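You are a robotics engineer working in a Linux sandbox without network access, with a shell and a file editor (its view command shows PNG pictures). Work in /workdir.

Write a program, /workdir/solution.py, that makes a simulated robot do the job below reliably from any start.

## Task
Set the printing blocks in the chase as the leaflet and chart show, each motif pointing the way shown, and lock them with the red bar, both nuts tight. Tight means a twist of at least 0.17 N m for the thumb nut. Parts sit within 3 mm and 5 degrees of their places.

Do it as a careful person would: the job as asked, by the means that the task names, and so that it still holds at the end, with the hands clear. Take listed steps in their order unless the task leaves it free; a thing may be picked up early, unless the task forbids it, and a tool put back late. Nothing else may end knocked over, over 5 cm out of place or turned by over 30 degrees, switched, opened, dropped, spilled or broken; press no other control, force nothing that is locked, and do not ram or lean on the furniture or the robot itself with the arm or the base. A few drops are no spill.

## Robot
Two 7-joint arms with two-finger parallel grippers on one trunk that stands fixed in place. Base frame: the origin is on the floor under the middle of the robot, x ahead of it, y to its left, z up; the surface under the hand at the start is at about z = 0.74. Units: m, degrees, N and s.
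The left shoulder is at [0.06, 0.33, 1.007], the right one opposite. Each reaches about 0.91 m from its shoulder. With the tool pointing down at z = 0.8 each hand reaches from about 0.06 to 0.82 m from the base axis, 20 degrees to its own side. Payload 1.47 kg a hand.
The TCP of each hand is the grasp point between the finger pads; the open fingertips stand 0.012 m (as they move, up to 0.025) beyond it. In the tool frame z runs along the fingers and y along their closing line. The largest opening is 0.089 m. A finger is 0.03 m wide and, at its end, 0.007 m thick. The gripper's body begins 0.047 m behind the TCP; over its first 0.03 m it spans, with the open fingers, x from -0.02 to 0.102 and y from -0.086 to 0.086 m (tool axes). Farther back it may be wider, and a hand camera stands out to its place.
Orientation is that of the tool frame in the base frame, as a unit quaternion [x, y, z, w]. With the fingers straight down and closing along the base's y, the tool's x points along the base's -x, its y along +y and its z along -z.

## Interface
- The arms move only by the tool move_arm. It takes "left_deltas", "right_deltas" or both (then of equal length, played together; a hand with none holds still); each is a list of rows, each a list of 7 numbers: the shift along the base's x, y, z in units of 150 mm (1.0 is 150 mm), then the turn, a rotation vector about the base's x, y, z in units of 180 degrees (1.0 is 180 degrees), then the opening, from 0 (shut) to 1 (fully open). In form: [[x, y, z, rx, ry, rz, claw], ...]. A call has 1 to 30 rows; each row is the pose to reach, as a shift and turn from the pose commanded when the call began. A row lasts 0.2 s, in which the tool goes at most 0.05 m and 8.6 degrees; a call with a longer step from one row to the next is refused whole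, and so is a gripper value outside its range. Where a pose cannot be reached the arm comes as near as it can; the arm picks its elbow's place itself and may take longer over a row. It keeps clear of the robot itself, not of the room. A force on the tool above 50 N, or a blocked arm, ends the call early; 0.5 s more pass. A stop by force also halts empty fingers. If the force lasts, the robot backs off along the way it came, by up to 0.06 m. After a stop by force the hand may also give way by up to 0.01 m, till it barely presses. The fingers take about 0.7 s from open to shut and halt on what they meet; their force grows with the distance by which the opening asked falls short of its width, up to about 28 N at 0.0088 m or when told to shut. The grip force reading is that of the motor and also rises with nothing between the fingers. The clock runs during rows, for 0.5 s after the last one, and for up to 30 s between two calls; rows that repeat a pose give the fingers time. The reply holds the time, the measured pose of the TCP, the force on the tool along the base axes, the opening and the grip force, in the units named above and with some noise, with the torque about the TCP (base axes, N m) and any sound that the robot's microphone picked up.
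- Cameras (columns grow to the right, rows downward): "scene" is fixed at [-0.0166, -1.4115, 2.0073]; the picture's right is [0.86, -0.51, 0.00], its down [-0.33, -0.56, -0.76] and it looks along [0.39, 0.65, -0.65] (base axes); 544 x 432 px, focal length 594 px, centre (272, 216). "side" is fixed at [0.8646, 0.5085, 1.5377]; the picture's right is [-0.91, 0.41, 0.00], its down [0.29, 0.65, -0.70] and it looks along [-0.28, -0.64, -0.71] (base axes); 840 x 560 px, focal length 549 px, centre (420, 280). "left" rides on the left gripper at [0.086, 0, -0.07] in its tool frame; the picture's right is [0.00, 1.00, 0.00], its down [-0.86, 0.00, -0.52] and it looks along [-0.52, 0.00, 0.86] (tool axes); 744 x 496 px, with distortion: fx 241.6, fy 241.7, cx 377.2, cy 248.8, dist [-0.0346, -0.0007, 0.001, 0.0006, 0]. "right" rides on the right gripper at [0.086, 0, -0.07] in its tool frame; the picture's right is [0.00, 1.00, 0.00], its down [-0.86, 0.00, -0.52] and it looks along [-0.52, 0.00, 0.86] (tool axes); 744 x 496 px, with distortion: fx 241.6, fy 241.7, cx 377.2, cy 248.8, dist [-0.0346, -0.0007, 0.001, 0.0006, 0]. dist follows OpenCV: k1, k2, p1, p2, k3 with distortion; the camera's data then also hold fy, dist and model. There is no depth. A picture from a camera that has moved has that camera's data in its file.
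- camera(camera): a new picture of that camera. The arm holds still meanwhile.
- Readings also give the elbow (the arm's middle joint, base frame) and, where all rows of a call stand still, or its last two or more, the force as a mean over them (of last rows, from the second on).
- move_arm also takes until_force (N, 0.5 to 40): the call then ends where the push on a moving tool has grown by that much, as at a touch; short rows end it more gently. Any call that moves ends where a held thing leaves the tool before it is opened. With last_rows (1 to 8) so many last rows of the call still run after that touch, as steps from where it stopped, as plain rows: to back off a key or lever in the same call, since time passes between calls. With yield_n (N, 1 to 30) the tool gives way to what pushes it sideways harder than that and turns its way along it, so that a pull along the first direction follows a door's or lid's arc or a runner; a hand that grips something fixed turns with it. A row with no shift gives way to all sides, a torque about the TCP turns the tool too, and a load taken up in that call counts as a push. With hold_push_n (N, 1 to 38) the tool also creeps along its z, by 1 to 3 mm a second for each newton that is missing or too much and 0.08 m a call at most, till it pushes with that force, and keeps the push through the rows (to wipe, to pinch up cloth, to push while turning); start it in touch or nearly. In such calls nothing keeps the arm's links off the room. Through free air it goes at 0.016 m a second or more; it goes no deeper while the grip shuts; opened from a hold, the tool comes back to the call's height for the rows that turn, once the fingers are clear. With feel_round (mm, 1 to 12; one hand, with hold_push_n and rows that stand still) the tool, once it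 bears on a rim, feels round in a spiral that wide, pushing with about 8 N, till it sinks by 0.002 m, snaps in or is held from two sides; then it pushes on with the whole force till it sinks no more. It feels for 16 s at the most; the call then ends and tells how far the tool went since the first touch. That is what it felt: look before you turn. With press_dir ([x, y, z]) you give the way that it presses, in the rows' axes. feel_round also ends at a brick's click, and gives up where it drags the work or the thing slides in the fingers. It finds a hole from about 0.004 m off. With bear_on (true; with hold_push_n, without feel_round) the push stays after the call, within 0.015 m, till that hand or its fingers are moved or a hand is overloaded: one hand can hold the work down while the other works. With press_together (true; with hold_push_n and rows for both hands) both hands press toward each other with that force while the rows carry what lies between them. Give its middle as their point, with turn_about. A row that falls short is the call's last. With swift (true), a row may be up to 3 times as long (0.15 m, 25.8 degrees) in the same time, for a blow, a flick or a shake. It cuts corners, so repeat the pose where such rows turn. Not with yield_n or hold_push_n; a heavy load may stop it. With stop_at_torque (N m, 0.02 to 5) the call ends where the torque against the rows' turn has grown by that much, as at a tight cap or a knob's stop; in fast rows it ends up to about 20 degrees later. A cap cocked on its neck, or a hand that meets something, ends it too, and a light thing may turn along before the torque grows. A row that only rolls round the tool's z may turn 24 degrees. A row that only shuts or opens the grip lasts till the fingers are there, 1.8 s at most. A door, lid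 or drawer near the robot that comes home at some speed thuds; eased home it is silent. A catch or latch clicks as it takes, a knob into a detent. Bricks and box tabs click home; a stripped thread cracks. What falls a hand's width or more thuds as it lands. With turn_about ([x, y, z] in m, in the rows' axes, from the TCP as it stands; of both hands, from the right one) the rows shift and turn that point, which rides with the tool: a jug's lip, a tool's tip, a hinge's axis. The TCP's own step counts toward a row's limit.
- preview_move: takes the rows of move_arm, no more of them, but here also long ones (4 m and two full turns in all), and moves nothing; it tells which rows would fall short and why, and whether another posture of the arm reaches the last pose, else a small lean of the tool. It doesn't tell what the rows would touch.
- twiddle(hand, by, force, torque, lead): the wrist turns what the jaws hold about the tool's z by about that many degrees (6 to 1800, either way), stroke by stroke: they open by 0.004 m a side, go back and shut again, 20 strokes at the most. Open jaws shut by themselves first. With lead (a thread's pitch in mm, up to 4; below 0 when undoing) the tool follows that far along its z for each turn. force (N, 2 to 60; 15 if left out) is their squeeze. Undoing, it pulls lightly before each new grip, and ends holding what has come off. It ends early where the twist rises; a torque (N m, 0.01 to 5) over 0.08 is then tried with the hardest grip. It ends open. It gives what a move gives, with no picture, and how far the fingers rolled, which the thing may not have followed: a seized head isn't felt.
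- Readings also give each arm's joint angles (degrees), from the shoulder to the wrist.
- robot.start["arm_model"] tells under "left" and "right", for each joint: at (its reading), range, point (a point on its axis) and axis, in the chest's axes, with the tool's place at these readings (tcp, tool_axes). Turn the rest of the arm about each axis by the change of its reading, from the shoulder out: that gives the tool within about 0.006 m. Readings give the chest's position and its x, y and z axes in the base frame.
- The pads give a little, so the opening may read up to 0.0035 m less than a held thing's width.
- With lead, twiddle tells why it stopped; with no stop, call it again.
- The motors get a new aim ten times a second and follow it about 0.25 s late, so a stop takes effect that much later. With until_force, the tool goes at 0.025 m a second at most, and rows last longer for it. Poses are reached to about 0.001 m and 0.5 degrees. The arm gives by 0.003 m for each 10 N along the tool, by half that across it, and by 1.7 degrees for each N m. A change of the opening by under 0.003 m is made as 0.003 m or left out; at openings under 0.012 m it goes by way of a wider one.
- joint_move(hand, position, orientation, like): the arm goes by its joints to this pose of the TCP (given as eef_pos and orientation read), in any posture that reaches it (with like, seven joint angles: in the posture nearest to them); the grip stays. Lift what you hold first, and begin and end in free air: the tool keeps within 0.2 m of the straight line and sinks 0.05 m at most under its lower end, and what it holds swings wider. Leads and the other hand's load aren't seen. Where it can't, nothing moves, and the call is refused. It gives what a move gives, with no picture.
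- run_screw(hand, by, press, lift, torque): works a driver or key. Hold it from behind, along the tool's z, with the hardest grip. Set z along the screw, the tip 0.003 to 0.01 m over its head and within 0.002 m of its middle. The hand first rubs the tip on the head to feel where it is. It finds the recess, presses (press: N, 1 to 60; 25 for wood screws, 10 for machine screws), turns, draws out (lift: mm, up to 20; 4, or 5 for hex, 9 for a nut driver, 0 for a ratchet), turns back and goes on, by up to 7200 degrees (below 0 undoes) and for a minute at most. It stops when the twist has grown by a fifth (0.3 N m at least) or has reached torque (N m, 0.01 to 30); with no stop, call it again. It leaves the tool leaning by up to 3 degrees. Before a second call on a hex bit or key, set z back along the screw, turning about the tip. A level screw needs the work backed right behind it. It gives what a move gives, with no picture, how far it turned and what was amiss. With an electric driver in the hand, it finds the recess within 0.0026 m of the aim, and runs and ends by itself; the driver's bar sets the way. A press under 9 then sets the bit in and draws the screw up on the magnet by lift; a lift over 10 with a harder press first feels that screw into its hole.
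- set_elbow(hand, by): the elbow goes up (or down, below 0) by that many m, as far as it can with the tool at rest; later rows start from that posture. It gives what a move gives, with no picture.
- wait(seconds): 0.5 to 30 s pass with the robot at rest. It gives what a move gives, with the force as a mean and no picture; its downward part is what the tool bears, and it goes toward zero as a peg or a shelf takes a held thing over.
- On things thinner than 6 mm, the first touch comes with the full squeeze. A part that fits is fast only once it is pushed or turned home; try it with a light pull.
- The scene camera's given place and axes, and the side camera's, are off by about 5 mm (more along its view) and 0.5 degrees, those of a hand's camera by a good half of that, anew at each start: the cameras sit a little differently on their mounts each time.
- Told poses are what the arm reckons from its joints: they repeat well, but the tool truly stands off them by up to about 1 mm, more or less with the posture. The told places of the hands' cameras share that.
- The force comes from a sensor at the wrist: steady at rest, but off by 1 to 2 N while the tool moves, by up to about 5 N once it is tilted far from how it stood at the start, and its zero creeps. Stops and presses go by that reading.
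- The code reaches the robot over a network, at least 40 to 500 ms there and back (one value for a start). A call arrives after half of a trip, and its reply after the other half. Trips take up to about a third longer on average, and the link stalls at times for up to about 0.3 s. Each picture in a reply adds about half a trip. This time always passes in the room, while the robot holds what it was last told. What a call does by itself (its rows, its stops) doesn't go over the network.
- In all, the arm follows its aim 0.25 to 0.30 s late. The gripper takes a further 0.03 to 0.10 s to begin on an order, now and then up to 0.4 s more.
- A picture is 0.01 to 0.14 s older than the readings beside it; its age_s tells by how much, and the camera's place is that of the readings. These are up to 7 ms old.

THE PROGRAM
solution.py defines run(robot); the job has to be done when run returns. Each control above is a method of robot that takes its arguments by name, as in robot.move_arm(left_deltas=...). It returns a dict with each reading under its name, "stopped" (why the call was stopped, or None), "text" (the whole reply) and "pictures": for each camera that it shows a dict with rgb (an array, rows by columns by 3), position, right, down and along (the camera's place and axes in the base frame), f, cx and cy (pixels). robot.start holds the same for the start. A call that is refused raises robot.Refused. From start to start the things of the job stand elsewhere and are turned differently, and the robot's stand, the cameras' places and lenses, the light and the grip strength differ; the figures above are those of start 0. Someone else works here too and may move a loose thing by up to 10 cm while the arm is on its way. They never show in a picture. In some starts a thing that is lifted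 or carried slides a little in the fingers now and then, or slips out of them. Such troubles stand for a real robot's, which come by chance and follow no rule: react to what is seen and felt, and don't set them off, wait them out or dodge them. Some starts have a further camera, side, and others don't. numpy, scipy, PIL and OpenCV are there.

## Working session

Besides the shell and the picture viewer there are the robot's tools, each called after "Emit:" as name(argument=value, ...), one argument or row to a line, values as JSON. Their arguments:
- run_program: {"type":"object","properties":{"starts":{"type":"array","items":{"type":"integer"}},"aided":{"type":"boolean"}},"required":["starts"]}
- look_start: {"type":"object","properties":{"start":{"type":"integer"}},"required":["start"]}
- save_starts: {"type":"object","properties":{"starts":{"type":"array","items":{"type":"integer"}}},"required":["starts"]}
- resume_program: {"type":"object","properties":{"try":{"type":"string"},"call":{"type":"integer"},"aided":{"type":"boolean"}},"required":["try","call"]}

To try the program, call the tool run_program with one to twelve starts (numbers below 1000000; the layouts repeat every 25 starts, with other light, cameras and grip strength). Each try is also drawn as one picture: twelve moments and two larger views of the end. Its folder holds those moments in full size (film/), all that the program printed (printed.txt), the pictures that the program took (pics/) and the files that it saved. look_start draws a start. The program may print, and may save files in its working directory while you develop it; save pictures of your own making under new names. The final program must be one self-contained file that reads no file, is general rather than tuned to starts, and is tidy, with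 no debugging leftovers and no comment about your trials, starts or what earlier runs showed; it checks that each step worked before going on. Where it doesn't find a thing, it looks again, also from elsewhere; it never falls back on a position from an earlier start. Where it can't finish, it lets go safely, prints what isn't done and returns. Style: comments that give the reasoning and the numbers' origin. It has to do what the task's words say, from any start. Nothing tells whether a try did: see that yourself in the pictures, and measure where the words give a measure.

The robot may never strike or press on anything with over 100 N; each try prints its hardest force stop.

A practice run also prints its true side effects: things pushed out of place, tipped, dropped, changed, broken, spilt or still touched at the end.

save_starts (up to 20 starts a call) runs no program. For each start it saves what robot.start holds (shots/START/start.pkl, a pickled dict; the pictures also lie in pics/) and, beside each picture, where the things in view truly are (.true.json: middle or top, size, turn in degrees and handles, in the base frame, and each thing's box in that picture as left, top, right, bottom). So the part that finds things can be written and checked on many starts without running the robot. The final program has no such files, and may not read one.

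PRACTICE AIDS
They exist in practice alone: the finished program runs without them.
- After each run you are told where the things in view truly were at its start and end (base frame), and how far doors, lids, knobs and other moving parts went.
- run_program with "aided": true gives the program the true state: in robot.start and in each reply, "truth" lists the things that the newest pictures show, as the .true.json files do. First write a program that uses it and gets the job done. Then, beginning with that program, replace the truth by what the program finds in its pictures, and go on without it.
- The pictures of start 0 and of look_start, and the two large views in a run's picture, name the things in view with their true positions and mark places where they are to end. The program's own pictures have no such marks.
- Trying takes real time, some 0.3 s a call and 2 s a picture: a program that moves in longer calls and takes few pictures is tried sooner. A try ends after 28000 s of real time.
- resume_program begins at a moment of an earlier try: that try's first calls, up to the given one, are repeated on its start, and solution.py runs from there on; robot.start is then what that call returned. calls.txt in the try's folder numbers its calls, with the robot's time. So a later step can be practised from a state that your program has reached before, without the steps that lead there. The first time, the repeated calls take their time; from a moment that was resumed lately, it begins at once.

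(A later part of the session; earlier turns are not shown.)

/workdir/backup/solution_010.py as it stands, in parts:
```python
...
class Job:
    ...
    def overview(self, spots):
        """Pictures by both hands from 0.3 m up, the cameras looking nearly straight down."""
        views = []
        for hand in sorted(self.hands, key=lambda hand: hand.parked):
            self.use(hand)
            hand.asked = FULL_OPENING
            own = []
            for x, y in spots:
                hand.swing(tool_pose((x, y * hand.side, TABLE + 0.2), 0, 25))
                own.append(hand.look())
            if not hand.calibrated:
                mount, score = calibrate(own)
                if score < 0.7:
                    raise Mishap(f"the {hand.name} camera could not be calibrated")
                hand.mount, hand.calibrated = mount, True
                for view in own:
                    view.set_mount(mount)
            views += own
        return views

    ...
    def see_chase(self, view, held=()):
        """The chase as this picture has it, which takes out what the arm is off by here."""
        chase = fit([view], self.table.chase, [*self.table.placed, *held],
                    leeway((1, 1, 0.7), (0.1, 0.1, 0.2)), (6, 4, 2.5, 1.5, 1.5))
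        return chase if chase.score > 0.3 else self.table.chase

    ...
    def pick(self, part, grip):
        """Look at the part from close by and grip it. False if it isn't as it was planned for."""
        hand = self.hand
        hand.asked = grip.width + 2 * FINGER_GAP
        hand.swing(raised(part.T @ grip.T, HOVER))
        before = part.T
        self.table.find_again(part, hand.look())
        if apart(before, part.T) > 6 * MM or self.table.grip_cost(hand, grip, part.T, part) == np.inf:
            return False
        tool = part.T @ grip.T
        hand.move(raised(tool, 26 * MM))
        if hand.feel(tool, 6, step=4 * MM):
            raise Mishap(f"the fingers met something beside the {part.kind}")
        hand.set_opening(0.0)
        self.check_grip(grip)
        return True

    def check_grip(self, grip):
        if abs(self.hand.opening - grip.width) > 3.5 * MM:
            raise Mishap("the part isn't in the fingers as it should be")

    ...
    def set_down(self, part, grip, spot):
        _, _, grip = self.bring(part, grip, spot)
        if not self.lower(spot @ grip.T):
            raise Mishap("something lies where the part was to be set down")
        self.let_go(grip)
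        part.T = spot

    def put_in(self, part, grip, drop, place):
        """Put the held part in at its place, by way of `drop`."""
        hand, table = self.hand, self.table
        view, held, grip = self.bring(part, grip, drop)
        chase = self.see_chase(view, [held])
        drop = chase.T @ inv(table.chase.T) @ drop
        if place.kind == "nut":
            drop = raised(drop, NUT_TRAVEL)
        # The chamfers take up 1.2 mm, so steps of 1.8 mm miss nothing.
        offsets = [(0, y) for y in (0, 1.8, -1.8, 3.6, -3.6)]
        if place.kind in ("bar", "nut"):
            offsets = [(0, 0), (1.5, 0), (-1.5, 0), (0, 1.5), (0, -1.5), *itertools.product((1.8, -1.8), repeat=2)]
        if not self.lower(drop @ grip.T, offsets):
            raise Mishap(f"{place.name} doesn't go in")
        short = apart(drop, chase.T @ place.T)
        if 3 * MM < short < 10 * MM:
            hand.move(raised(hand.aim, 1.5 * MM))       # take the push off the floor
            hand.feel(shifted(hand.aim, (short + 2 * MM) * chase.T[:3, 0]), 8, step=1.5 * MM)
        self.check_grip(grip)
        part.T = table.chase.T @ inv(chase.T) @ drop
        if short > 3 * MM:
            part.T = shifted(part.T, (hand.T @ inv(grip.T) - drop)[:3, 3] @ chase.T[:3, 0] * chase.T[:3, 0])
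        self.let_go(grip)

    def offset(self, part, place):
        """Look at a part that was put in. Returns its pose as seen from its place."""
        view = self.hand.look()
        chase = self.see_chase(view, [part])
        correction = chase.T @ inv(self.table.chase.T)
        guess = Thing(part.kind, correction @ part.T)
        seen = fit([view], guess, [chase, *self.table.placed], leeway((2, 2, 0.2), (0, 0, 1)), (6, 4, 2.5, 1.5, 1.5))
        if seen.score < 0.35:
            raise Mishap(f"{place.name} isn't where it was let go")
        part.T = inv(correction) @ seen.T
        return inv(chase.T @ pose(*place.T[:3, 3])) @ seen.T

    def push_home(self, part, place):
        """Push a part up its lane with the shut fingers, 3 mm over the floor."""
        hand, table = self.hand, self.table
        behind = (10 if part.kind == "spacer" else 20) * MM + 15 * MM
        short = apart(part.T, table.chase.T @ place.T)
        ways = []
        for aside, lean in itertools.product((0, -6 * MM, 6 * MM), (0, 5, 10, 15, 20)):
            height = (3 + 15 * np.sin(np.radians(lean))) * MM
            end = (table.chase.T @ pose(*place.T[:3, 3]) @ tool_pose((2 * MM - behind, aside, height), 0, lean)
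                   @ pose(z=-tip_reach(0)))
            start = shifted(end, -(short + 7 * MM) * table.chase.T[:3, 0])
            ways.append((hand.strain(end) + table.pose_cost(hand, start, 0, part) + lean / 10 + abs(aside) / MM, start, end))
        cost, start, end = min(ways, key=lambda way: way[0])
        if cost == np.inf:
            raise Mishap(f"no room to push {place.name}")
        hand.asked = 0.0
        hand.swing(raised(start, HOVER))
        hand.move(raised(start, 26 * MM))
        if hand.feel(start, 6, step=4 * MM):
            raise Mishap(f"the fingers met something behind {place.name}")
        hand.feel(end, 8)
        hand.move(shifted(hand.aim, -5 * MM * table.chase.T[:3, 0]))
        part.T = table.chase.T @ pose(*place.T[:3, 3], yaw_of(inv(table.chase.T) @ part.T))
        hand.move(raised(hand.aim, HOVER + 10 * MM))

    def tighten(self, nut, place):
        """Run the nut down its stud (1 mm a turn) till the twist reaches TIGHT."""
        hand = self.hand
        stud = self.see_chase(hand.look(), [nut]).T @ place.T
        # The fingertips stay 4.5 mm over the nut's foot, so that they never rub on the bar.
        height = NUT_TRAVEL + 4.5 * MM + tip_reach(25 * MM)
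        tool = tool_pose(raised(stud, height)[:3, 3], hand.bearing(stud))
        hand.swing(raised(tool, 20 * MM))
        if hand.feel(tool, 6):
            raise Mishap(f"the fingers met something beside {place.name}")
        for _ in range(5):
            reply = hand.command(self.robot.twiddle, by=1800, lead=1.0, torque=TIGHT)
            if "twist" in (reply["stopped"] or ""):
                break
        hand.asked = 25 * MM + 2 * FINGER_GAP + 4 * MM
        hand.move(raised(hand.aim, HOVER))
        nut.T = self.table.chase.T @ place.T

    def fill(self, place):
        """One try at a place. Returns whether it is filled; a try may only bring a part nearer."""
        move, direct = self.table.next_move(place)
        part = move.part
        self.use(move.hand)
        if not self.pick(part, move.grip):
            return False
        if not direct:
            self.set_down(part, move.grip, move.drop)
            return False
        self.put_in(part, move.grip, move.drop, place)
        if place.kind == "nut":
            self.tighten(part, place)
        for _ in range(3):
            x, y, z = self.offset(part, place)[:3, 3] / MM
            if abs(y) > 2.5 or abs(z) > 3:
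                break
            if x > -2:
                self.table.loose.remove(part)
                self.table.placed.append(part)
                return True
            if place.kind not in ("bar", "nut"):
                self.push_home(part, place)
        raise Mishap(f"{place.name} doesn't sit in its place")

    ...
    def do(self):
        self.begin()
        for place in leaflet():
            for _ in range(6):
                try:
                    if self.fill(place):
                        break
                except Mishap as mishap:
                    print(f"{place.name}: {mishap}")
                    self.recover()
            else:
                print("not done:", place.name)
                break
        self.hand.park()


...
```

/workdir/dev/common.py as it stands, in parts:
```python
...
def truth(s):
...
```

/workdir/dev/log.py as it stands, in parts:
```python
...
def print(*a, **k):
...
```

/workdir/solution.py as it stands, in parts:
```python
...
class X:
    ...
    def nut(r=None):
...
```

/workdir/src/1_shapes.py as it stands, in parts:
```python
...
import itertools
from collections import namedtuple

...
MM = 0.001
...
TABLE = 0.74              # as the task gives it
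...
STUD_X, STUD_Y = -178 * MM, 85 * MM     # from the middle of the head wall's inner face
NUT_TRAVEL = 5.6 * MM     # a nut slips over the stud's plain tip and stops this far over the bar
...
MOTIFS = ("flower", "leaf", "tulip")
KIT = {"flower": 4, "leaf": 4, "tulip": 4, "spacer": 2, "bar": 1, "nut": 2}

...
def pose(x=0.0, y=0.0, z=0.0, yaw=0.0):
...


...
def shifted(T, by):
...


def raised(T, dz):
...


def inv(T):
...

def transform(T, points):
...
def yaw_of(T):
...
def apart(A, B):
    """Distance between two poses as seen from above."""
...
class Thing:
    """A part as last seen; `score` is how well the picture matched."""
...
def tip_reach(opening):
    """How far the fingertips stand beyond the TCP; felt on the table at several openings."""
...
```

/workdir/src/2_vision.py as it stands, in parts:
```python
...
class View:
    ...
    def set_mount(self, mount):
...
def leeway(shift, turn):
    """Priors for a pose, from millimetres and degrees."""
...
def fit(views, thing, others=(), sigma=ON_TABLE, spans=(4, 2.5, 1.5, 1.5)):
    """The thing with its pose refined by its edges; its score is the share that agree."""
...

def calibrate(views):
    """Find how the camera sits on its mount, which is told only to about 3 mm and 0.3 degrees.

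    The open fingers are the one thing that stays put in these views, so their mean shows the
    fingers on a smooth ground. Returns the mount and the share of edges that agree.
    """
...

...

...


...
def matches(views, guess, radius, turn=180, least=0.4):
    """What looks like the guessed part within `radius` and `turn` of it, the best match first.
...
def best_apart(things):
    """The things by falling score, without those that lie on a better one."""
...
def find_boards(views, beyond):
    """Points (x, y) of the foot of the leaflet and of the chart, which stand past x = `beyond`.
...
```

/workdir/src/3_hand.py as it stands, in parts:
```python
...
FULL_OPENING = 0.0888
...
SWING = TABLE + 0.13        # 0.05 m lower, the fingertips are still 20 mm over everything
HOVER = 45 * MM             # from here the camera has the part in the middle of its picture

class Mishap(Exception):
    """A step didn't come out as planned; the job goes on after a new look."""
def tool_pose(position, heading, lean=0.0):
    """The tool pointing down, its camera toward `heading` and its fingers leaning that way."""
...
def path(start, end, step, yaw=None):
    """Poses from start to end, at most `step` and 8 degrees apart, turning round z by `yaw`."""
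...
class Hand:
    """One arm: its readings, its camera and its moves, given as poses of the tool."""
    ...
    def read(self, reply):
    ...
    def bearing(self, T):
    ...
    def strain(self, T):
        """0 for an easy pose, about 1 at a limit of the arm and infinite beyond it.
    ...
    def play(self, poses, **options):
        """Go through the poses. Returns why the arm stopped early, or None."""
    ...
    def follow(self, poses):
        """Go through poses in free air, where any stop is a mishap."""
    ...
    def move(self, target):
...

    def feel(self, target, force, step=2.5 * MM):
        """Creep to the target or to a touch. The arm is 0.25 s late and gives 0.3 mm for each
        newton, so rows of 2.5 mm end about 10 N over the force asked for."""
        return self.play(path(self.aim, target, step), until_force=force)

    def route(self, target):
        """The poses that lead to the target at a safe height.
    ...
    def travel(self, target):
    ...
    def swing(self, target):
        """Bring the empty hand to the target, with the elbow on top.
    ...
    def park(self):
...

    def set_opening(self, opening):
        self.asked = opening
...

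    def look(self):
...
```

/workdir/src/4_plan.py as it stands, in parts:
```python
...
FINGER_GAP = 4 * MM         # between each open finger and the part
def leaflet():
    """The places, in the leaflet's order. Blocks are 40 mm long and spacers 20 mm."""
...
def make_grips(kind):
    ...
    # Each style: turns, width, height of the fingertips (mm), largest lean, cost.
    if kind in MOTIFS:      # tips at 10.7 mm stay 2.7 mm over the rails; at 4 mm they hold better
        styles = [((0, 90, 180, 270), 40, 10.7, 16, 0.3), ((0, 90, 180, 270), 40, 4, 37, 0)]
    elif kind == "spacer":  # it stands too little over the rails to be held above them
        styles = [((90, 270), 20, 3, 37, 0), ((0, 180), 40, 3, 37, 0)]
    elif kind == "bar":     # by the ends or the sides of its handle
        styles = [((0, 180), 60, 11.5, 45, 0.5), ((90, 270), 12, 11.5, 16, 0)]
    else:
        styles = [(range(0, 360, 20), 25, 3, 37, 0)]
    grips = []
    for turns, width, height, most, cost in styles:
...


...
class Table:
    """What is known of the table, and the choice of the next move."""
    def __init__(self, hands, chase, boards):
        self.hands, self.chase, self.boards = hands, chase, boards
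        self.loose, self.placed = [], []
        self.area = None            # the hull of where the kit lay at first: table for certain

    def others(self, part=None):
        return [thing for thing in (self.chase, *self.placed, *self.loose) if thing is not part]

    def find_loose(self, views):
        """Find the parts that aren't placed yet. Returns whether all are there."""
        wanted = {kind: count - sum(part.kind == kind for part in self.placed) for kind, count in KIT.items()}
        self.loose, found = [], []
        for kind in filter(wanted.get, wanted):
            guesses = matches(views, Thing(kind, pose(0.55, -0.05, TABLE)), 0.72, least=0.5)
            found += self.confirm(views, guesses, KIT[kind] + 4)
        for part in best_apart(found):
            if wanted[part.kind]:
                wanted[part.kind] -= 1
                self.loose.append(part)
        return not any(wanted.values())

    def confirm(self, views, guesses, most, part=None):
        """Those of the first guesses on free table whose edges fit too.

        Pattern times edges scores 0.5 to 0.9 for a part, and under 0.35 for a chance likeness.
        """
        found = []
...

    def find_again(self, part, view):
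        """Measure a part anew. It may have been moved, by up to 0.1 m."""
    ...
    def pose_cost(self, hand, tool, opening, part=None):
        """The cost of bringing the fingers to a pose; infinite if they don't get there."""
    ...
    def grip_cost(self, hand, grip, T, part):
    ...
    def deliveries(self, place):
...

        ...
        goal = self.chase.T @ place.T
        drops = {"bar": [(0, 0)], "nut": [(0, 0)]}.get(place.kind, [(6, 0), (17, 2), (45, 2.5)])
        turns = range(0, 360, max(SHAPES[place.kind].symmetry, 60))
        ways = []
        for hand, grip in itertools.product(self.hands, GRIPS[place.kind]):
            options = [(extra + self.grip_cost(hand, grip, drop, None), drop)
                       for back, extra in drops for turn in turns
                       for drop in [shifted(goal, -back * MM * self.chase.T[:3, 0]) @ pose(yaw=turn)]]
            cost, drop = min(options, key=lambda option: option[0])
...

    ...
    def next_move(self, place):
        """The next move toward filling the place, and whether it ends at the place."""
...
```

Emit:
resume_program(
  try="012_start28",
  call=329,
  aided=true,
)

```text
start 28: the program ran to its end; ended at 1071 s after 150 calls; force stops 0; side effects: wk chase nut1 is still touched; picture: runs/015_start28/film.png
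truly, at the start (base frame, m): flower block middle [0.61, 0.232, 0.752], turned -151.0 degrees; leaf block middle [0.705, 0.318, 0.752], turned 21.0 degrees; tulip block middle [0.783, -0.271, 0.752], turned -169.0 degrees; half spacer middle [0.438, 0.115, 0.748], turned -23.0 degrees; tulip block middle [0.709, 0.17, 0.752], turned -82.0 degrees; flower block middle [0.392, -0.105, 0.752], turned 51.0 degrees; leaf block middle [0.791, 0.273, 0.752], turned -93.0 degrees; flower block middle [0.551, -0.448, 0.752], turned -71.0 degrees; leaf block middle [0.47, -0.075, 0.752], turned 95.0 degrees; tulip block middle [0.515, 0.17, 0.752], turned 61.0 degrees; half spacer middle [0.681, -0.174, 0.748], turned -56.0 degrees; tulip block middle [0.783, -0.174, 0.752], turned 12.0 degrees; flower block middle [0.372, -0.189, 0.752], turned 38.0 degrees; leaf block middle [0.571, 0.436, 0.752], turned 65.0 degrees; locking bar middle [0.765, -0.006, 0.751], turned -86.0 degrees; thumb nut middle [0.478, 0.255, 0.746], turned -126.0 degrees
truly, at the end (base frame, m): flower block middle [0.68, 0.093, 0.76], turned 180.0 degrees; leaf block middle [0.64, 0.093, 0.76], turned -90.0 degrees; tulip block middle [0.6, -0.031, 0.76], turned -90.0 degrees; half spacer middle [0.69, 0.031, 0.756], turned -90.0 degrees; tulip block middle [0.6, 0.093, 0.76], turned -90.0 degrees; flower block middle [0.62, 0.031, 0.76], turned 90.0 degrees; leaf block middle [0.64, -0.031, 0.76], turned -90.0 degrees; flower block middle [0.62, -0.093, 0.76], turned -90.0 degrees; leaf block middle [0.58, -0.093, 0.76], turned 90.0 degrees; tulip block middle [0.66, 0.031, 0.76], turned 90.0 degrees; half spacer middle [0.69, -0.093, 0.756], turned 90.0 degrees; tulip block middle [0.66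, -0.093, 0.76], turned 90.0 degrees; flower block middle [0.68, -0.031, 0.76], turned 0.0 degrees; leaf block middle [0.58, 0.031, 0.76], turned 90.0 degrees; locking bar middle [0.542, 0.0, 0.759], turned -90.0 degrees; thumb nut middle [0.522, 0.085, 0.764], turned -167.0 degrees
zero [0.01, 0.01, 0.0] [65.0]
[-54.0] [-54.0] 0.03
-57:-0.01 -60:0.01 -63:0.02 -66:0.02 -69:0.03 -72:0.03 -75:0.02 -78:0.01 -81:0.05 -84:0.01 -87:0.06 -90:0.03 -93:0.03 -96:0.07 -99:0.06 -102:0.08 -105:0.04 -108:0.08 -111:0.08 -114:0.08 -117:0.08 -120:0.07 -123:0.07 -126:0.08 -129:0.05 -130:0.20 -131:0.23 -131:0.21 -131:0.14 -131:0.16 -131:0.08 -131:0.18 -131:0.07 -131:0.10 [-131.0]
-131:0.05 -131:0.08 -131:0.03 -131:0.07 -132:0.16 -132:0.19 -132:0.14 -134:0.11 -134:0.13 -134:0.10 -134:0.12 -134:0.16 -134:0.20 -134:0.20 -134:0.19 -134:0.12 -134:0.08 -134:0.09 -134:0.09 -134:0.09 [-134.0]
fast [-134.0] 0 fast [-155.0] 0 fast [-155.0] 0 fast [-155.0] 0 fast [-163.0] 0 fast [-163.0] 0 fast [-168.0] 0 fast [-168.0] 0 
check [-168.0] True check [-168.0] True check [-168.0] True check [-168.0] True 
undo [-168.0] undo [-168.0] undo [-167.0]
```

```bash
cd /workdir && grep -n "fell short" -B9 runs/010_start27/log.txt | cut -c1-200 | grep -v "shot\|!! fill\|PRINT" | head -50; cat dev/t5.py | head -50
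```

```text
519-  put_in tulip(585.6 -110.1 738.5 y-33.7 t0.0)   the tulip of column 1
520-  bring tulip(585.6 -110.1 738.5 y-33.7 t0.0)  
521-      .380 830s move l [594.7 194.1 828.1] h0.1 o40.0 F [0.3, 0.4, 0.0] tz0.000 [ 23  25  -9 108   5  48  11] e1.25  
523-      fit tulip [89] pre 1.00 score 1.00 (594.0 194.1 793.3 y0.0 t0.1) d [-0.7 -0.   0.1] [-0.1  0.  -0.1]
524-      fit tulip [89] pre 1.00 score 0.98 (592.7 194.1 792.6 y0.1 t3.4) d [-2.   0.  -0.6] [ 0.   3.4 -0.1]
525-      fit chase [89] pre 0.52 score 0.84 (699.8 100.4 739.6 y-0.0 t0.0) d [-0.8 -0.2 -0.4] [ 0.  0. -0.]
526-  lower  
527-      .382 832s move l [599.  192.9 825.5] h0.1 o40.0 F [-4.2, 2.2, 21.5] tz0.010 [ 23  26  -9 108   5  46  11] e1.25  
528:  !! lower Mishap: the arm fell short
529:  !! put_in Mishap: the arm fell short
--
617-  bring tulip(351.4 -134.4 739.0 y158.5 t0.0)  
618-      .456 1006s move l [503.7  80.5 830. ] h20.1 o40.0 F [0.0, 0.2, -0.7] tz0.000 [ 53  20 -25 118  12  45  41] e1.27  
619-      .457 1010s move l [583.8 193.9 828.4] h90.2 o40.0 F [-0.3, 0.8, 1.2] tz0.010 [ 50  29 -39 110  24  50  88] e1.24  
621-      fit tulip [111] pre 1.00 score 0.72 (583.7 193.4 793.5 y0.1 t0.1) d [-0.1 -0.5  0. ] [-0.1 -0.  -0. ]
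622-      fit tulip [111] pre 1.00 score 0.91 (583.6 192.4 792.9 y0.2 t1.6) d [-0.2 -1.5 -0.6] [-1.6  0.   0.1]
623-      fit chase [111] pre 0.52 score 0.82 (699.8 99.6 739.7 y-0.1 t0.1) d [-0.8 -1.1 -0.3] [-0.1  0.  -0.1]
624-  lower  
625-      .459 1012s move l [586.2 192.8 824.5] h90.0 o40.0 F [-5.4, 1.9, 22.1] tz0.000 [ 49  30 -39 110  25  49  88] e1.24  
626:  !! lower Mishap: the arm fell short
627:  !! put_in Mishap: the arm fell short
import sys,time; sys.path.insert(0,'/workdir/dev')
from common import *
globals().update(load_src('1','2','3','4'))
np.set_printoptions(precision=2,suppress=True,linewidth=200)
KIND={'flower block':'flower','leaf block':'leaf','tulip block':'tulip','half spacer':'spacer','locking bar':'bar','thumb nut':'nut'}
L=pickle.load(open('/workdir/dev/layouts.pkl','rb'))
class R: pass
for s in map(int,sys.argv[1:]):
    r=R(); r.start=pickle.load(open(f'/workdir/shots/{s}/start.pkl','rb'))
    hands=[Hand(r,n) for n in('left','right')]
    T,F=L[s]; ch=Thing('chase',pose(round(T[0,3]/.05)*.05,round(T[1,3]/.05)*.05,TABLE))
    F=F[(F[:,0]>.8)]; F[:,0]+=np.round(T[0,3]/.05)*.05-T[0,3]
    tb=Table(hands,ch,F)
    for t in truth(s):
        k=KIND[t['name']]; P=pose(*t['centre'][:2],TABLE,t['yaw']+90)
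        if k=='bar': P=P@pose(-.02)
        tb.loose.append(Thing(k,P))
    tb.area=Delaunay([t.T[:2,3] for t in tb.loose]+[transform(ch.T,c)[:2] for c in [(x,y,0) for x in(-.2,0) for y in(-.13,.13)]])
    out=[]; t0=time.time()
    for pl in leaflet()[:-1]:
        for k in range(4):
            try: m,final=tb.next_move(pl)
            except Mishap as e: out.append('!!FAIL '+pl.name); break
            tool=m.part.T@m.grip.T; lean=180-tilt_of(tool)
            back=apart(m.drop,ch.T@pl.T)*1000
            out.append(f"{m.part.kind[:2]}{m.hand.name[0].upper()}{'' if lean<1 else '/%.0f'%lean}"+('' if final else '>(%.2f,%.2f)'%tuple(m.drop[:2,3]))+('p' if final and back>10 else '')+(' c%.0f'%m.cost if m.cost>5.5 else ''))
            for h in hands: h.parked=h is not m.hand
            if final:
                tb.loose.remove(m.part); m.part.T=ch.T@pl.T; tb.placed.append(m.part); break
            m.part.T=m.drop
    print(s,'%.0fs'%(time.time()-t0),', '.join(out),flush=True)
```

```bash
cd /workdir && cp -r src backup/src_003 && python - <<'EOF'
import re
def sub(path, old, new):
    s=open(path).read(); assert s.count(old)==1,(path,old[:60],s.count(old)); open(path,'w').write(s.replace(old,new))

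# ---- vision: held parts
sub('src/2_vision.py','''def calibrate(views):''','''def fit_held(view, guess):
    """Where a held part is now. It can slide only in the plane of the pads, and mostly sinks.

    The fit is begun from several such slides. A slide along the line of sight hardly shows in
    one picture, so each millimetre sideways has to earn 0.04 of score.
    """
    view = copy.copy(view)
    view.clear = np.ones_like(view.clear)       # the mask of the fingers would hide too much
    closing = abs((inv(guess.T) @ view.tool)[:3, 1])
    along = np.cross(view.tool[:3, 1], (0, 0, 1))
    sigma = leeway(2 - 1.5 * closing, 0.5 + 0.3 * closing)
    fits = [fit([view], Thing(guess.kind, shifted(guess.T, (aside * along - (0, 0, down)) * MM)), (), sigma)
            for aside in (0, -4, 4, -8, 8) for down in (0, 4, 8, 12, 16)]
    return max(fits, key=lambda held: held.score - 0.04 * abs((held.T - guess.T)[:3, 3] @ along) / MM)


def calibrate(views):''')

# ---- hand
sub('src/3_hand.py','''    def feel(self, target, force, step=2.5 * MM):
        """Creep to the target or to a touch. The arm is 0.25 s late and gives 0.3 mm for each
        newton, so rows of 2.5 mm end about 10 N over the force asked for."""
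        return self.play(path(self.aim, target, step), until_force=force)
''','''    def push(self, by):
        """Creep by this shift or to a touch. The arm is 0.25 s late and gives about 0.2 mm for
        each newton, so rows of 1.5 mm end some 10 N over the force asked for."""
        self.play(path(self.aim, shifted(self.aim, by), 1.5 * MM), until_force=8)

    def descend(self, target, up=(0, 0, 1), beyond=0.0):
        """Come down on the target, and on by `beyond`, unless the tool touches something first.

        Returns how far short of the target it is; after a touch it has given way by up to 2 mm.
        """
        up = np.array(up)
        above, end = shifted(target, 28 * MM * up), shifted(target, -beyond * up)
        self.play(path(self.aim, above, 4 * MM) + path(above, end, 2.5 * MM), until_force=7)
        return (self.T - target)[:3, 3] @ up

    def lift(self, by=HOVER):
        self.move(raised(self.aim, by))
''')
sub('src/3_hand.py','''    def set_opening(self, opening):''','''    def stroke(self, start, torque):
        """Grip afresh at `start` and turn clockwise. Returns whether the twist reached `torque`."""
        self.follow(path(self.aim, start, 0.02, roll=23))
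        opening = self.asked
        self.set_opening(0.0)
        end = raised(start @ pose(yaw=STROKE), -THREAD_PITCH * STROKE / 360)
        stopped = self.play(path(self.aim, end, 0.02, roll=23), stop_at_torque=torque)
        self.set_opening(opening)
        return "torque" in (stopped or "")

    def set_opening(self, opening):''')
EOF
grep -n "def path" -A16 src/3_hand.py | head -5
```

```text
23:def path(start, end, step, yaw=None):
24-    """Poses from start to end, at most `step` and 8 degrees apart, turning round z by `yaw`."""
25-    yaw = wrap(yaw_of(end) - yaw_of(start)) if yaw is None else yaw
26-    rest = Rotation.from_matrix((pose(yaw=yaw) @ start)[:3, :3].T @ end[:3, :3]).as_rotvec()
27-    shift = end[:3, 3] - start[:3, 3]
```

```bash
cd /workdir && python - <<'EOF'
def sub(path, old, new):
    s=open(path).read(); assert s.count(old)==1,(path,old[:60],s.count(old)); open(path,'w').write(s.replace(old,new))
s=open('src/3_hand.py').read()
a=s.index('    def stroke(self'); b=s.index('    def set_opening')
s=s[:a]+'''    def rolled(self, angle):
        """The poses of a roll round the tool's z (clockwise from above), as fast as rows allow."""
        return [self.aim @ pose(yaw=a) for a in np.linspace(0, angle, int(abs(angle) / 23.5) + 2)[1:]]

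    def stroke(self, start, torque):
        """Grip afresh at `start` and turn clockwise. Returns whether the twist reached `torque`."""
        opening = self.asked
        self.follow(self.rolled(yaw_of(inv(self.aim) @ start)) + [start])
        self.set_opening(0.0)
        stopped = self.play(self.rolled(STROKE), stop_at_torque=torque)
        self.set_opening(opening)
        return "torque" in (stopped or "")

'''+s[b:]
open('src/3_hand.py','w').write(s)
sub('src/3_hand.py','''HOVER = 45 * MM ''','''STROKE = 160                # degrees that a nut is turned with one grip
HOVER = 45 * MM ''')

# ---- plan
sub('src/4_plan.py','''    if kind in MOTIFS:      # tips at 10.7 mm stay 2.7 mm over the rails; at 4 mm they hold better
        styles = [((0, 90, 180, 270), 40, 10.7, 16, 0.3), ((0, 90, 180, 270), 40, 4, 37, 0)]
    elif kind == "spacer":  # it stands too little over the rails to be held above them
        styles = [((90, 270), 20, 3, 37, 0), ((0, 180), 40, 3, 37, 0)]
    elif kind == "bar":     # by the ends or the sides of its handle
        styles = [((0, 180), 60, 11.5, 45, 0.5), ((90, 270), 12, 11.5, 16, 0)]
    else:
        styles = [(range(0, 360, 20), 25, 3, 37, 0)]
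''','''    # A deep grip leaves a part room to slide in; the shallow ones are for tight corners.
    square = (0, 90, 180, 270)
    if kind in MOTIFS:      # at 7.5 mm the tips meet the rails just as the block meets the floor
        styles = [(square, 40, 4, 37, 0), (square, 40, 7.5, 16, 0.3), (square, 40, 13, 0, 3)]
    elif kind == "spacer":
        styles = [((90, 270), 20, 3, 37, 0), ((0, 180), 40, 3, 37, 0), ((0, 180), 40, 9.5, 0, 5)]
    elif kind == "bar":     # by the ends or the sides of its handle
        styles = [((0, 180), 60, 11.5, 45, 0.5), ((90, 270), 12, 11.5, 16, 0)]
    else:
        styles = [(range(0, 360, 20), 25, 3, 37, 0), (range(0, 360, 20), 25, 7, 0, 3)]
''')
sub('src/4_plan.py','''        self.loose, self.placed = [], []
''','''        self.loose, self.placed = [], {}        # the placed parts by the name of their place
''')
sub('src/4_plan.py','''(self.chase, *self.placed, *self.loose)''','''(self.chase, *self.placed.values(), *self.loose)''')
sub('src/4_plan.py','''        wanted = {kind: count - sum(part.kind == kind for part in self.placed) for kind, count in KIT.items()}
        self.loose, found = [], []
        for kind in filter(wanted.get, wanted):
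            guesses = matches(views, Thing(kind, pose(0.55, -0.05, TABLE)), 0.72, least=0.5)
            found += self.confirm(views, guesses, KIT[kind] + 4)
        for part in best_apart(found):
            if wanted[part.kind]:
                wanted[part.kind] -= 1
                self.loose.append(part)
        return not any(wanted.values())
''','''        self.loose, found = [], []
        for kind in self.missing():
            guesses = matches(views, Thing(kind, pose(0.55, -0.05, TABLE)), 0.72, least=0.5)
            found += self.confirm(views, guesses, KIT[kind] + 4)
        self.add(found)

    def missing(self):
        """How many of each kind aren't accounted for."""
        return Counter(KIT) - Counter(thing.kind for thing in self.others())

    def add(self, found):
        for part in best_apart(found):
            if part.kind in self.missing():
                self.loose.append(part)
''')
sub('src/4_plan.py','''"""Find the parts that aren't placed yet. Returns whether all are there."""''','''"""Find the parts that lie flat on the table."""''')
sub('src/4_plan.py','''            options = [(extra + self.grip_cost(hand, grip, drop, None), drop)
                       for back, extra in drops for turn in turns
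''','''            options = [(extra + self.grip_cost(hand, grip, raised(drop, 2.5 * MM), None), drop)
                       for back, extra in drops for turn in turns
''')
sub('src/4_plan.py','''        drops = {"bar": [(0, 0)], "nut": [(0, 0)]}.get(place.kind, [(6, 0), (17, 2), (45, 2.5)])
''','''        drops = [(back, extra) for back, extra in ((6, 0), (17, 2), (45, 2.5))
                 if place.T[0, 3] - back * MM > STUD_X + 30 * MM] or [(0, 0)]       # clear of the studs
''')
sub('src/1_shapes.py','from collections import namedtuple','from collections import Counter, namedtuple')
EOF
cat > src/5_job.py <<'EOF'


# ---------------------------------------------------------------------------------------------
# The job
# ---------------------------------------------------------------------------------------------
SURVEYS = (((0.37, 0.42), (0.62, 0.4), (0.62, 0.1), (0.37, 0.1)),
           ((0.3, 0.58), (0.52, 0.56), (0.7, 0.26), (0.48, 0.25), (0.54, 0.0), (0.3, 0.22)))
TIGHT = 0.19                # N m: the 0.17 asked for, and twice the noise of the reading
FIRM = 0.3                  # N m: more than this isn't needed


class Job:
    def __init__(self, robot):
        self.robot = robot
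        self.hands = [Hand(robot, name) for name in ("left", "right")]
        self.hand = self.hands[0]       # the one at work; the other is parked
        self.table = None
        self.picked_at = None           # where the tool took the part that it holds
        self.faults = []

    def use(self, hand):
        for other in self.hands:
            if other is not hand:
                other.park()
        self.hand = hand

    # Finding things ---------------------------------------------------------------------------

    def overview(self, spots):
        """Pictures by both hands from 0.3 m up, the cameras looking nearly straight down."""
        views = []
        for hand in sorted(self.hands, key=lambda hand: hand.parked):
            self.use(hand)
            hand.asked = FULL_OPENING
            own = []
            for x, y in spots:
                hand.swing(tool_pose((x, y * hand.side, TABLE + 0.2), 0, 25))
                own.append(hand.look())
            if not hand.calibrated:
                mount, score = calibrate(own)
                if score < 0.7:
                    raise Mishap(f"the {hand.name} camera could not be calibrated")
                hand.mount, hand.calibrated = mount, True
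                for view in own:
                    view.set_mount(mount)
            views += own
        return views

    def look_over_chase(self):
        """Four pictures of the chase from 0.21 m up, by the nearer hand."""
        chase = self.table.chase
        self.use(min(self.hands, key=lambda hand: abs(hand.bearing(chase.T)) + 5 * hand.parked))
        self.hand.asked = FULL_OPENING
        views = []
        for x, y in ((-0.25, 0.07), (-0.14, 0.07), (-0.14, -0.07), (-0.25, -0.07)):
            self.hand.swing(chase.T @ tool_pose((x, y, 0.11), 0, 25))
            views.append(self.hand.look())
        return views

    def find_chase(self, views):
        for guess in matches(views, Thing("chase", pose(0.65, 0, TABLE)), 0.4, turn=30)[:3]:
            chase = fit(views, guess, (), leeway((5, 5, 0), (0, 0, 3)), (6, 4, 2.5, 1.5, 1.5))
            if chase.score > 0.3:
                return Table(self.hands, chase, find_boards(views, chase.T[0, 3] + 0.05))
        return None

    def survey(self):
        """Find all the parts that aren't placed. While any is missing, look from more places."""
        views, close = [], []
        for spots in SURVEYS:
            views += self.overview(spots)
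            self.table = table = self.table or self.find_chase(views)
            if table:
                table.find_loose(views)
                if table.missing():
                    close = close or self.look_over_chase()
                    table.find_strays(close, views)
                table.mark_area()
                if not table.missing():
                    return
        if not self.table:
            raise Mishap("the chase isn't to be seen")

    def see_chase(self, view, held=()):
        """The chase as this picture has it, which takes out what the arm is off by here."""
        chase = fit([view], self.table.chase, [*self.table.placed.values(), *held],
                    leeway((1, 1, 0.7), (0.1, 0.1, 0.2)), (6, 4, 2.5, 1.5, 1.5))
        return chase if chase.score > 0.3 else self.table.chase

    def offset(self, part, place):
        """Look at a part that was put in. Returns how far it is from its place (x, y in mm)."""
        view = self.hand.look()
        chase = self.see_chase(view, [part])
        correction = chase.T @ inv(self.table.chase.T)
        seen = fit([view], Thing(part.kind, correction @ part.T), [chase, *self.table.placed.values()],
                   leeway((2, 2, 0.2), (0, 0, 1)), (6, 4, 2.5, 1.5, 1.5))
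        if seen.score < 0.35:
            raise Mishap(f"{place.name} isn't where it was let go")
        part.T = inv(correction) @ seen.T
        return (inv(chase.T) @ seen.T - place.T)[:2, 3] / MM

    # Handling ---------------------------------------------------------------------------------

    def pick(self, part, grip):
        """Look at the part from close by and grip it. False if it isn't as it was planned for."""
        hand = self.hand
        hand.asked = grip.width + 2 * FINGER_GAP
        hand.swing(part.T @ pose(z=HOVER) @ grip.T)
        before = part.T
        self.table.find_again(part, hand.look())
        if apart(before, part.T) > 6 * MM or self.table.grip_cost(hand, grip, part.T, part) == np.inf:
            return False
        if hand.descend(part.T @ grip.T, up=part.T[:3, 2]) > 4.5 * MM:
            raise Mishap(f"the fingers met something beside the {part.kind}")
        hand.set_opening(0.0)
        self.check_grip(grip)
        self.picked_at = hand.aim
        return True

    def check_grip(self, grip):
        if abs(self.hand.opening - grip.width) > 3.5 * MM:
            raise Mishap("the part isn't in the fingers as it should be")

    def bring(self, part, grip, drop):
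        """Carry the part over `drop`. Returns a picture from there and the part as it is held."""
        hand = self.hand
        hand.travel(raised(drop @ grip.T, HOVER))
        self.check_grip(grip)
        view = hand.look()
        return view, fit_held(view, Thing(part.kind, hand.T @ inv(grip.T)))

    def let_go(self):
        self.picked_at = None
        self.hand.set_opening(self.hand.opening + 2 * FINGER_GAP)
        self.hand.lift()

    def set_down(self, part, grip, spot):
        view, held = self.bring(part, grip, spot)
        if self.hand.descend(spot @ inv(held.T) @ view.tool, beyond=4 * MM) > 8 * MM:
            raise Mishap("something lies where the part was to be set down")
        self.let_go()
        part.T = spot

    def put_in(self, part, grip, drop, place):
        """Put the held part in at its place, by way of `drop`."""
        hand, table = self.hand, self.table
        inside = inv(table.chase.T) @ raised(drop, NUT_TRAVEL * (place.kind == "nut"))
        # A part that misses stands on a rim, 8 mm or more too high. It gets a second look, and
        # is then tried beside: the chamfers take up 1.2 mm, so steps of 1.8 mm miss nothing.
        for back, aside in ((0, 0), (0, 0), (2, 1.8), (2, -1.8)):
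            view, held = self.bring(part, grip, drop)
            chase = self.see_chase(view, [held])
            in_hand = inv(view.tool) @ held.T
            seat = chase.T @ pose(-back * MM * (place.kind in LANE_PARTS), aside * MM) @ inside @ inv(in_hand)
            high = hand.descend(seat, beyond=3 * MM) > 4.5 * MM
            if place.kind == "nut" or place.kind == "bar" and high:
                hand.play([hand.aim] * 3, feel_round=4, hold_push_n=6, press_dir=[0, 0, -1])
                high = hand.T[2, 3] - seat[2, 3] > 3.5 * MM
            if not high:
                break
        else:
            raise Mishap(f"{place.name} doesn't go in")
        short = place.T[0, 3] - (inv(chase.T) @ seat @ in_hand)[0, 3]
        if place.kind in LANE_PARTS and short < 10 * MM:
            hand.lift(1.5 * MM)
            hand.push((short + 2 * MM) * chase.T[:3, 0])
            inside = shifted(inside, (min((inv(chase.T) @ hand.T @ in_hand - inside)[0, 3], short), 0, 0))
        part.T = table.chase.T @ inside
        self.let_go()

    def push_home(self, part, place):
        """Push a part up its lane with the shut fingers, 3 mm over the floor."""
        hand, table = self.hand, self.table
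        ahead = table.chase.T[:3, 0]
        home = table.chase.T @ pose(*place.T[:3, 3])
        behind = part.shape.boxes[0, 1, 0] + 15 * MM            # half the part and half a finger
        way = apart(part.T, home) + 9 * MM                      # from 7 mm behind it to 2 mm beyond

        def start(aside, lean):
            height = (3 + 15 * np.sin(np.radians(lean))) * MM
            return home @ tool_pose((2 * MM - behind - way, aside * MM, height), 0, lean) @ pose(z=-tip_reach(0))

        def cost(choice):
            tool = start(*choice)
            return (table.pose_cost(hand, tool, 0, part) + hand.strain(shifted(tool, way * ahead))
                    + abs(choice[0]) + choice[1] / 10)

        best = min(itertools.product((0, -6, 6, -9, 9), (0, 5, 10, 15, 20)), key=cost)
        if cost(best) == np.inf:
            raise Mishap(f"no room to push {place.name}")
        hand.asked = 0.0
        hand.swing(raised(start(*best), HOVER))
        if hand.descend(start(*best)) > 4.5 * MM:
            raise Mishap(f"the fingers met something behind {place.name}")
        hand.push(way * ahead)
        hand.move(shifted(hand.aim, -5 * MM * ahead))
        hand.lift(HOVER + 10 * MM)
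        part.T = shifted(part.T, (home - part.T)[:3, 3] @ ahead * ahead)

    def tighten(self, nut, place):
        """Run the nut down its stud, nip it up and check the twist."""
        hand = self.hand
        stud = self.see_chase(hand.look(), [nut]).T @ place.T
        # The fingertips stay 3 mm over the bar, so that only the nut resists them.
        start = tool_pose(raised(stud, 3 * MM + tip_reach(25 * MM))[:3, 3], hand.bearing(stud) + STROKE / 2)
        hand.asked = 25 * MM + 2 * FINGER_GAP
        hand.swing(raised(start, HOVER))
        if hand.descend(start) > 4.5 * MM:
            raise Mishap(f"the fingers met something beside {place.name}")
        # Six turns take 14 strokes. At about 0.2 N m the pads begin to ride over the knurls,
        # and each further stroke adds a little.
        any(hand.stroke(start, TIGHT) for _ in range(20))
        for _ in range(3):
            hand.stroke(start, FIRM)
        if not any(hand.stroke(start, TIGHT) for _ in range(5)):
            self.faults.append(f"{place.name} may not be tight")
        hand.lift()
        nut.T = self.table.chase.T @ place.T

    # The order of work ------------------------------------------------------------------------

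    def settle(self, part, place):
        """Bring home a part that is in its lane or on its stud, and check it."""
        if place.kind == "nut":
            self.tighten(part, place)
        for _ in range(3):
            x, y = self.offset(part, place)
            if abs(y) > 2.5 or x > 3.5:
                break
            if x > -2:
                self.table.loose.remove(part)
                self.table.placed[place.name] = part
                return
            if place.kind in LANE_PARTS:
                self.push_home(part, place)
        raise Mishap(f"{place.name} doesn't sit in its place")

    def work_on(self, place):
        """One move toward filling the place; it may only clear the way or bring a part nearer."""
        move, direct = self.table.next_move(place)
        self.use(move.hand)
        if not self.pick(move.part, move.grip):
            return
        if direct:
            self.put_in(move.part, move.grip, move.drop, place)
            self.settle(move.part, place)
        else:
            self.set_down(move.part, move.grip, move.drop)

    def get_clear(self):
        """Put back what is still in the fingers, open them and lift the hand."""
        hand = self.hand
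        if self.picked_at is not None and hand.opening > 5 * MM:
            hand.play(hand.route(raised(self.picked_at, HOVER)))
            hand.descend(raised(hand.aim, self.picked_at[2, 3] - hand.aim[2, 3]), beyond=3 * MM)
        self.let_go()

    def fill(self, place):
        """Work on a place till it is filled; after a mishap, see first how things lie now."""
        upset = self.table is None
        for _ in range(8):
            try:
                if upset:
                    self.get_clear()
                    self.survey()
                    upset = False
                self.work_on(place)
                if place.name in self.table.placed:
                    return True
            except (Mishap, self.robot.Refused) as mishap:
                print(f"{place.name}: {mishap}")
                upset = True
        return False

    def do(self):
        left = list(itertools.dropwhile(self.fill, leaflet()))
        self.get_clear()
        self.hand.park()
        print("Not done:" if left or self.faults else "Done.", "; ".join(self.faults + [place.name for place in left]))


def run(robot):
    Job(robot).do()
EOF
python - <<'EOF'
def sub(path, old, new):
    s=open(path).read(); assert s.count(old)==1,(path,old[:60],s.count(old)); open(path,'w').write(s.replace(old,new))
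sub('/workdir/src/1_shapes.py','''KIT = {"flower"''','''LANE_PARTS = (*MOTIFS, "spacer")
KIT = {"flower"''')
sub('/workdir/src/4_plan.py','''    def confirm(self, views''','''    def find_strays(self, close, views):
        pass

    def mark_area(self):
        """Note the hull of the chase and the parts as first seen: there is table for certain."""
        corners = transform(self.chase.T, self.chase.shape.edges[:, 0])
        self.area = self.area or Delaunay([*corners[:, :2], *(part.T[:2, 3] for part in self.loose)])

    def confirm(self, views''')
sub('/workdir/src/4_plan.py',"        self.area = None            # the hull of where the kit lay at first: table for certain\n","        self.area = None\n")
EOF
sed -i 's/tb.placed.append(m.part)/tb.placed[pl.name]=m.part/' dev/t5.py && python dev/t5.py $(seq 0 24) 2>&1 | cut -c1-260
```

```text
0 5s spR/8p, spL/8>(0.63,0.03), spRp, flR, leR, tuR, tuR, flR, leR, flR/8, leR/16, tuR, tuR, flL/37p c7, leR/16p, baR/8, nuL
1 6s spLp, spRp, flL/4, leL, tuL, tuR, flR, leL, flR, leL/12, tuR, tuL/20p, flR/8, leL/8, baR/16>(0.60,-0.32), baR, nuL
2 6s spLp, spRp, flL, leLp, tuL, tuL, flL, leL, flR/12, leR/16p, tuR, tuR, flR/8, leL/12, baL/16, nuL
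3 6s spLp, spRp, flL, leL, tuL, tuL, flL, leL, flR, leL/12, tuR/8p, tuR/12p, flR, leR, baR/16, nuL
4 5s spRp, spRp, flR/4, leR, tuR, tuR, flR, leR, flR, leR/4, tuL/12p, tuL/20>(0.68,0.00), tuR, flR/8, leR, baR/16>(0.60,0.05), baR, nuL
5 6s spRp, spL/16>(0.43,0.15), spRp, flL, leL, tuL, tuL, flL, leL, flR, leL, tuR, tuR, flR/16, leR/16, baR/25, nuL/4
6 5s spRp, spRp, flL/8, leL, tuL, tuLp, flR, leL, flR/4, leR, tuR, tuR, flR, leL/16, baR/41 c6, nuR
7 5s spRp, spRp, flR, leR, tuR, tuR, flR, leR, flR, leR/8, tuR, tuR/29 c6, flR, leR/8, baR/12, nuL
8 6s spLp, spRp, flL, leL, tuL, tuL, flL, leL, flR, leL, tuL, tuR, flR/16, leL/8, baL/20, nuL
9 6s spRp, spRp, flL/4, leL, tuL, tuL/8, flR, leR, flR, leR, tuR, tuR/16>(0.73,-0.30), tuR, flR, leR, baR/20, nuR
10 6s spLp, spRp, flL/4, leL, tuL, tuL/4, flL, leL, flR, leL/8p, tuL, tuL/12, flR, leR/16p, baR/12, nuL
11 5s spR/8p, spRp, flL/4, leL, tuR, tuL/8, flL, leR, flR, leL/16, tuL, tuR/8, flR, leL/20, baR/12, nuL
12 5s spRp, spRp, flL/4, leL, tuL, tuL/8, flL, leL, flR, leR, tuR, tuR, flR, leL/8p, baR/8, nuL
13 6s spRp, spL/25p, flL, leL, tuL, tuR, flR, leL, flR, leRp, tuR, tuR, flR, leL/16, baR/25, nuL
14 6s spRp, spL/25>(0.58,-0.20), spRp, flL, leL, tuL, tuL, flR, leR, flR, leL, tuL, tuR/4, flR/4, leR, baR/29, nuL
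15 5s spRp, spRp, flR, leL, tuL, tuR, flR, leL, flR, leR, tuR, tuR, !!FAIL the flower of column 4, leR/8, baR, nuL/4
16 5s spRp, spL/33>(0.43,-0.20) c7, spRp, flR, leR, tuR, tuR, flR, leL/8, flR, leR, tuRp, tuR/8, flR, leL/16>(0.73,0.00), leR/12, baR/8, nuR
17 6s spLp, spRp, flL, leL, tuR, tuL, flL, leL, flR, leR, tuR, tuR/12>(0.73,-0.20), tuR, flR, leL/8p, baR/16, nuL/8
18 5s spR/8p, spRp, flR, leL, tuL/4, tuR, flR, leL, flR, leRp, tuR, tuR/29p, flR, leL/25, baR/16>(0.58,-0.32), baR, nuL
19 5s spRp, spRp, flR, leR, tuL, tuR, flR, leR, flR, leR/16p, tuR, tuR/16p, flR/16, leL/8>(0.65,0.10), leR/12, baR/20, nuL
20 5s spLp, spRp, flR, leL, tuL, tuR, flR, leL, flR, leL/16, tuL/8, tuR, flL/20p, leR/16>(0.73,-0.32), leR, baR/12, nuR
21 5s spRp, spR/8p, flR, leR, tuR, tuR, flR, leL, flR, leR, tuR/4, tuR/12p, flR/4, leL/20p c7, baR/8, nuR
22 5s spRp, spL/29p c6, flL/4, leR, tuL, tuR, flR, leL, flR, leR/16, tuR, tuL/20p, flR/16, leL/12>(0.73,0.15), leL/8, baR/20, nuR
23 5s spLp, spRp, flR, leL, tuL, tuL/8, flL, leL, flR, leR, tuR, tuR/8p, flR, leR, baL/16, nuL
24 5s spRp, spL/8>(0.55,0.13), spRp, flR, leR, tuL, tuR, flL/8, leL, flR, leR, tuRp, tuR, flR, leR, baR, nuL
```

```bash
cd /workdir && python - <<'EOF'
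import sys; sys.path.insert(0,'dev')
from common import *
L=pickle.load(open('dev/layouts.pkl','rb'))
T,F=L[15]; print(T[:3,3]); F=F[np.isfinite(F[:,0])]
for y in np.arange(-0.7,0.5,0.05):
    m=abs(F[:,1]-y)<0.025
    if m.any(): print('%.2f'%y, np.round(np.percentile(F[m,0],[0,25,50,100]),3), m.sum())
for t in truth(15): print(t['name'],t['centre'],t['yaw'])
EOF
```

```text
[ 0.708 -0.144  0.74 ]
-0.50 [1.058 1.062 1.062 1.062] 7
-0.45 [1.054 1.054 1.054 1.058] 12
-0.40 [1.054 1.054 1.054 1.054] 13
-0.35 [1.054 1.066 1.066 1.066] 12
-0.20 [1.154 1.154 1.154 1.154] 1
-0.15 [0.85  0.85  1.    1.154] 12
-0.10 [0.85 0.85 0.85 0.85] 13
-0.05 [0.85 0.85 0.85 0.85] 12
0.00 [0.85  0.85  0.854 0.854] 13
0.05 [0.854 0.854 0.854 0.854] 12
0.10 [0.854 0.854 0.854 0.854] 13
0.15 [0.854 0.854 0.854 0.854] 12
0.20 [0.854 0.854 0.854 0.854] 13
0.25 [0.854 0.854 0.854 0.862] 12
0.30 [0.862 0.91  0.91  0.91 ] 13
0.35 [0.91  0.91  0.914 0.962] 12
0.40 [0.962 0.962 0.962 0.982] 13
0.45 [0.982 0.982 0.982 1.046] 12
flower block [0.824, 0.103, 0.752] -145.0
leaf block [0.607, 0.243, 0.752] -6.0
tulip block [0.419, -0.291, 0.752] -75.0
half spacer [0.402, -0.032, 0.748] -101.0
tulip block [0.712, 0.343, 0.752] -101.0
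flower block [0.451, -0.116, 0.752] -129.0
leaf block [0.663, 0.054, 0.752] 164.0
flower block [0.618, -0.474, 0.752] 174.0
leaf block [0.49, -0.636, 0.752] 133.0
tulip block [0.589, 0.126, 0.752] 179.0
half spacer [0.704, -0.412, 0.748] 103.0
tulip block [0.519, -0.327, 0.752] 128.0
flower block [0.545, -0.49, 0.752] -125.0
leaf block [0.496, 0.269, 0.752] 63.0
locking bar [0.758, -0.197, 0.751] -90.0
thumb nut [0.732, 0.111, 0.746] 173.0
```

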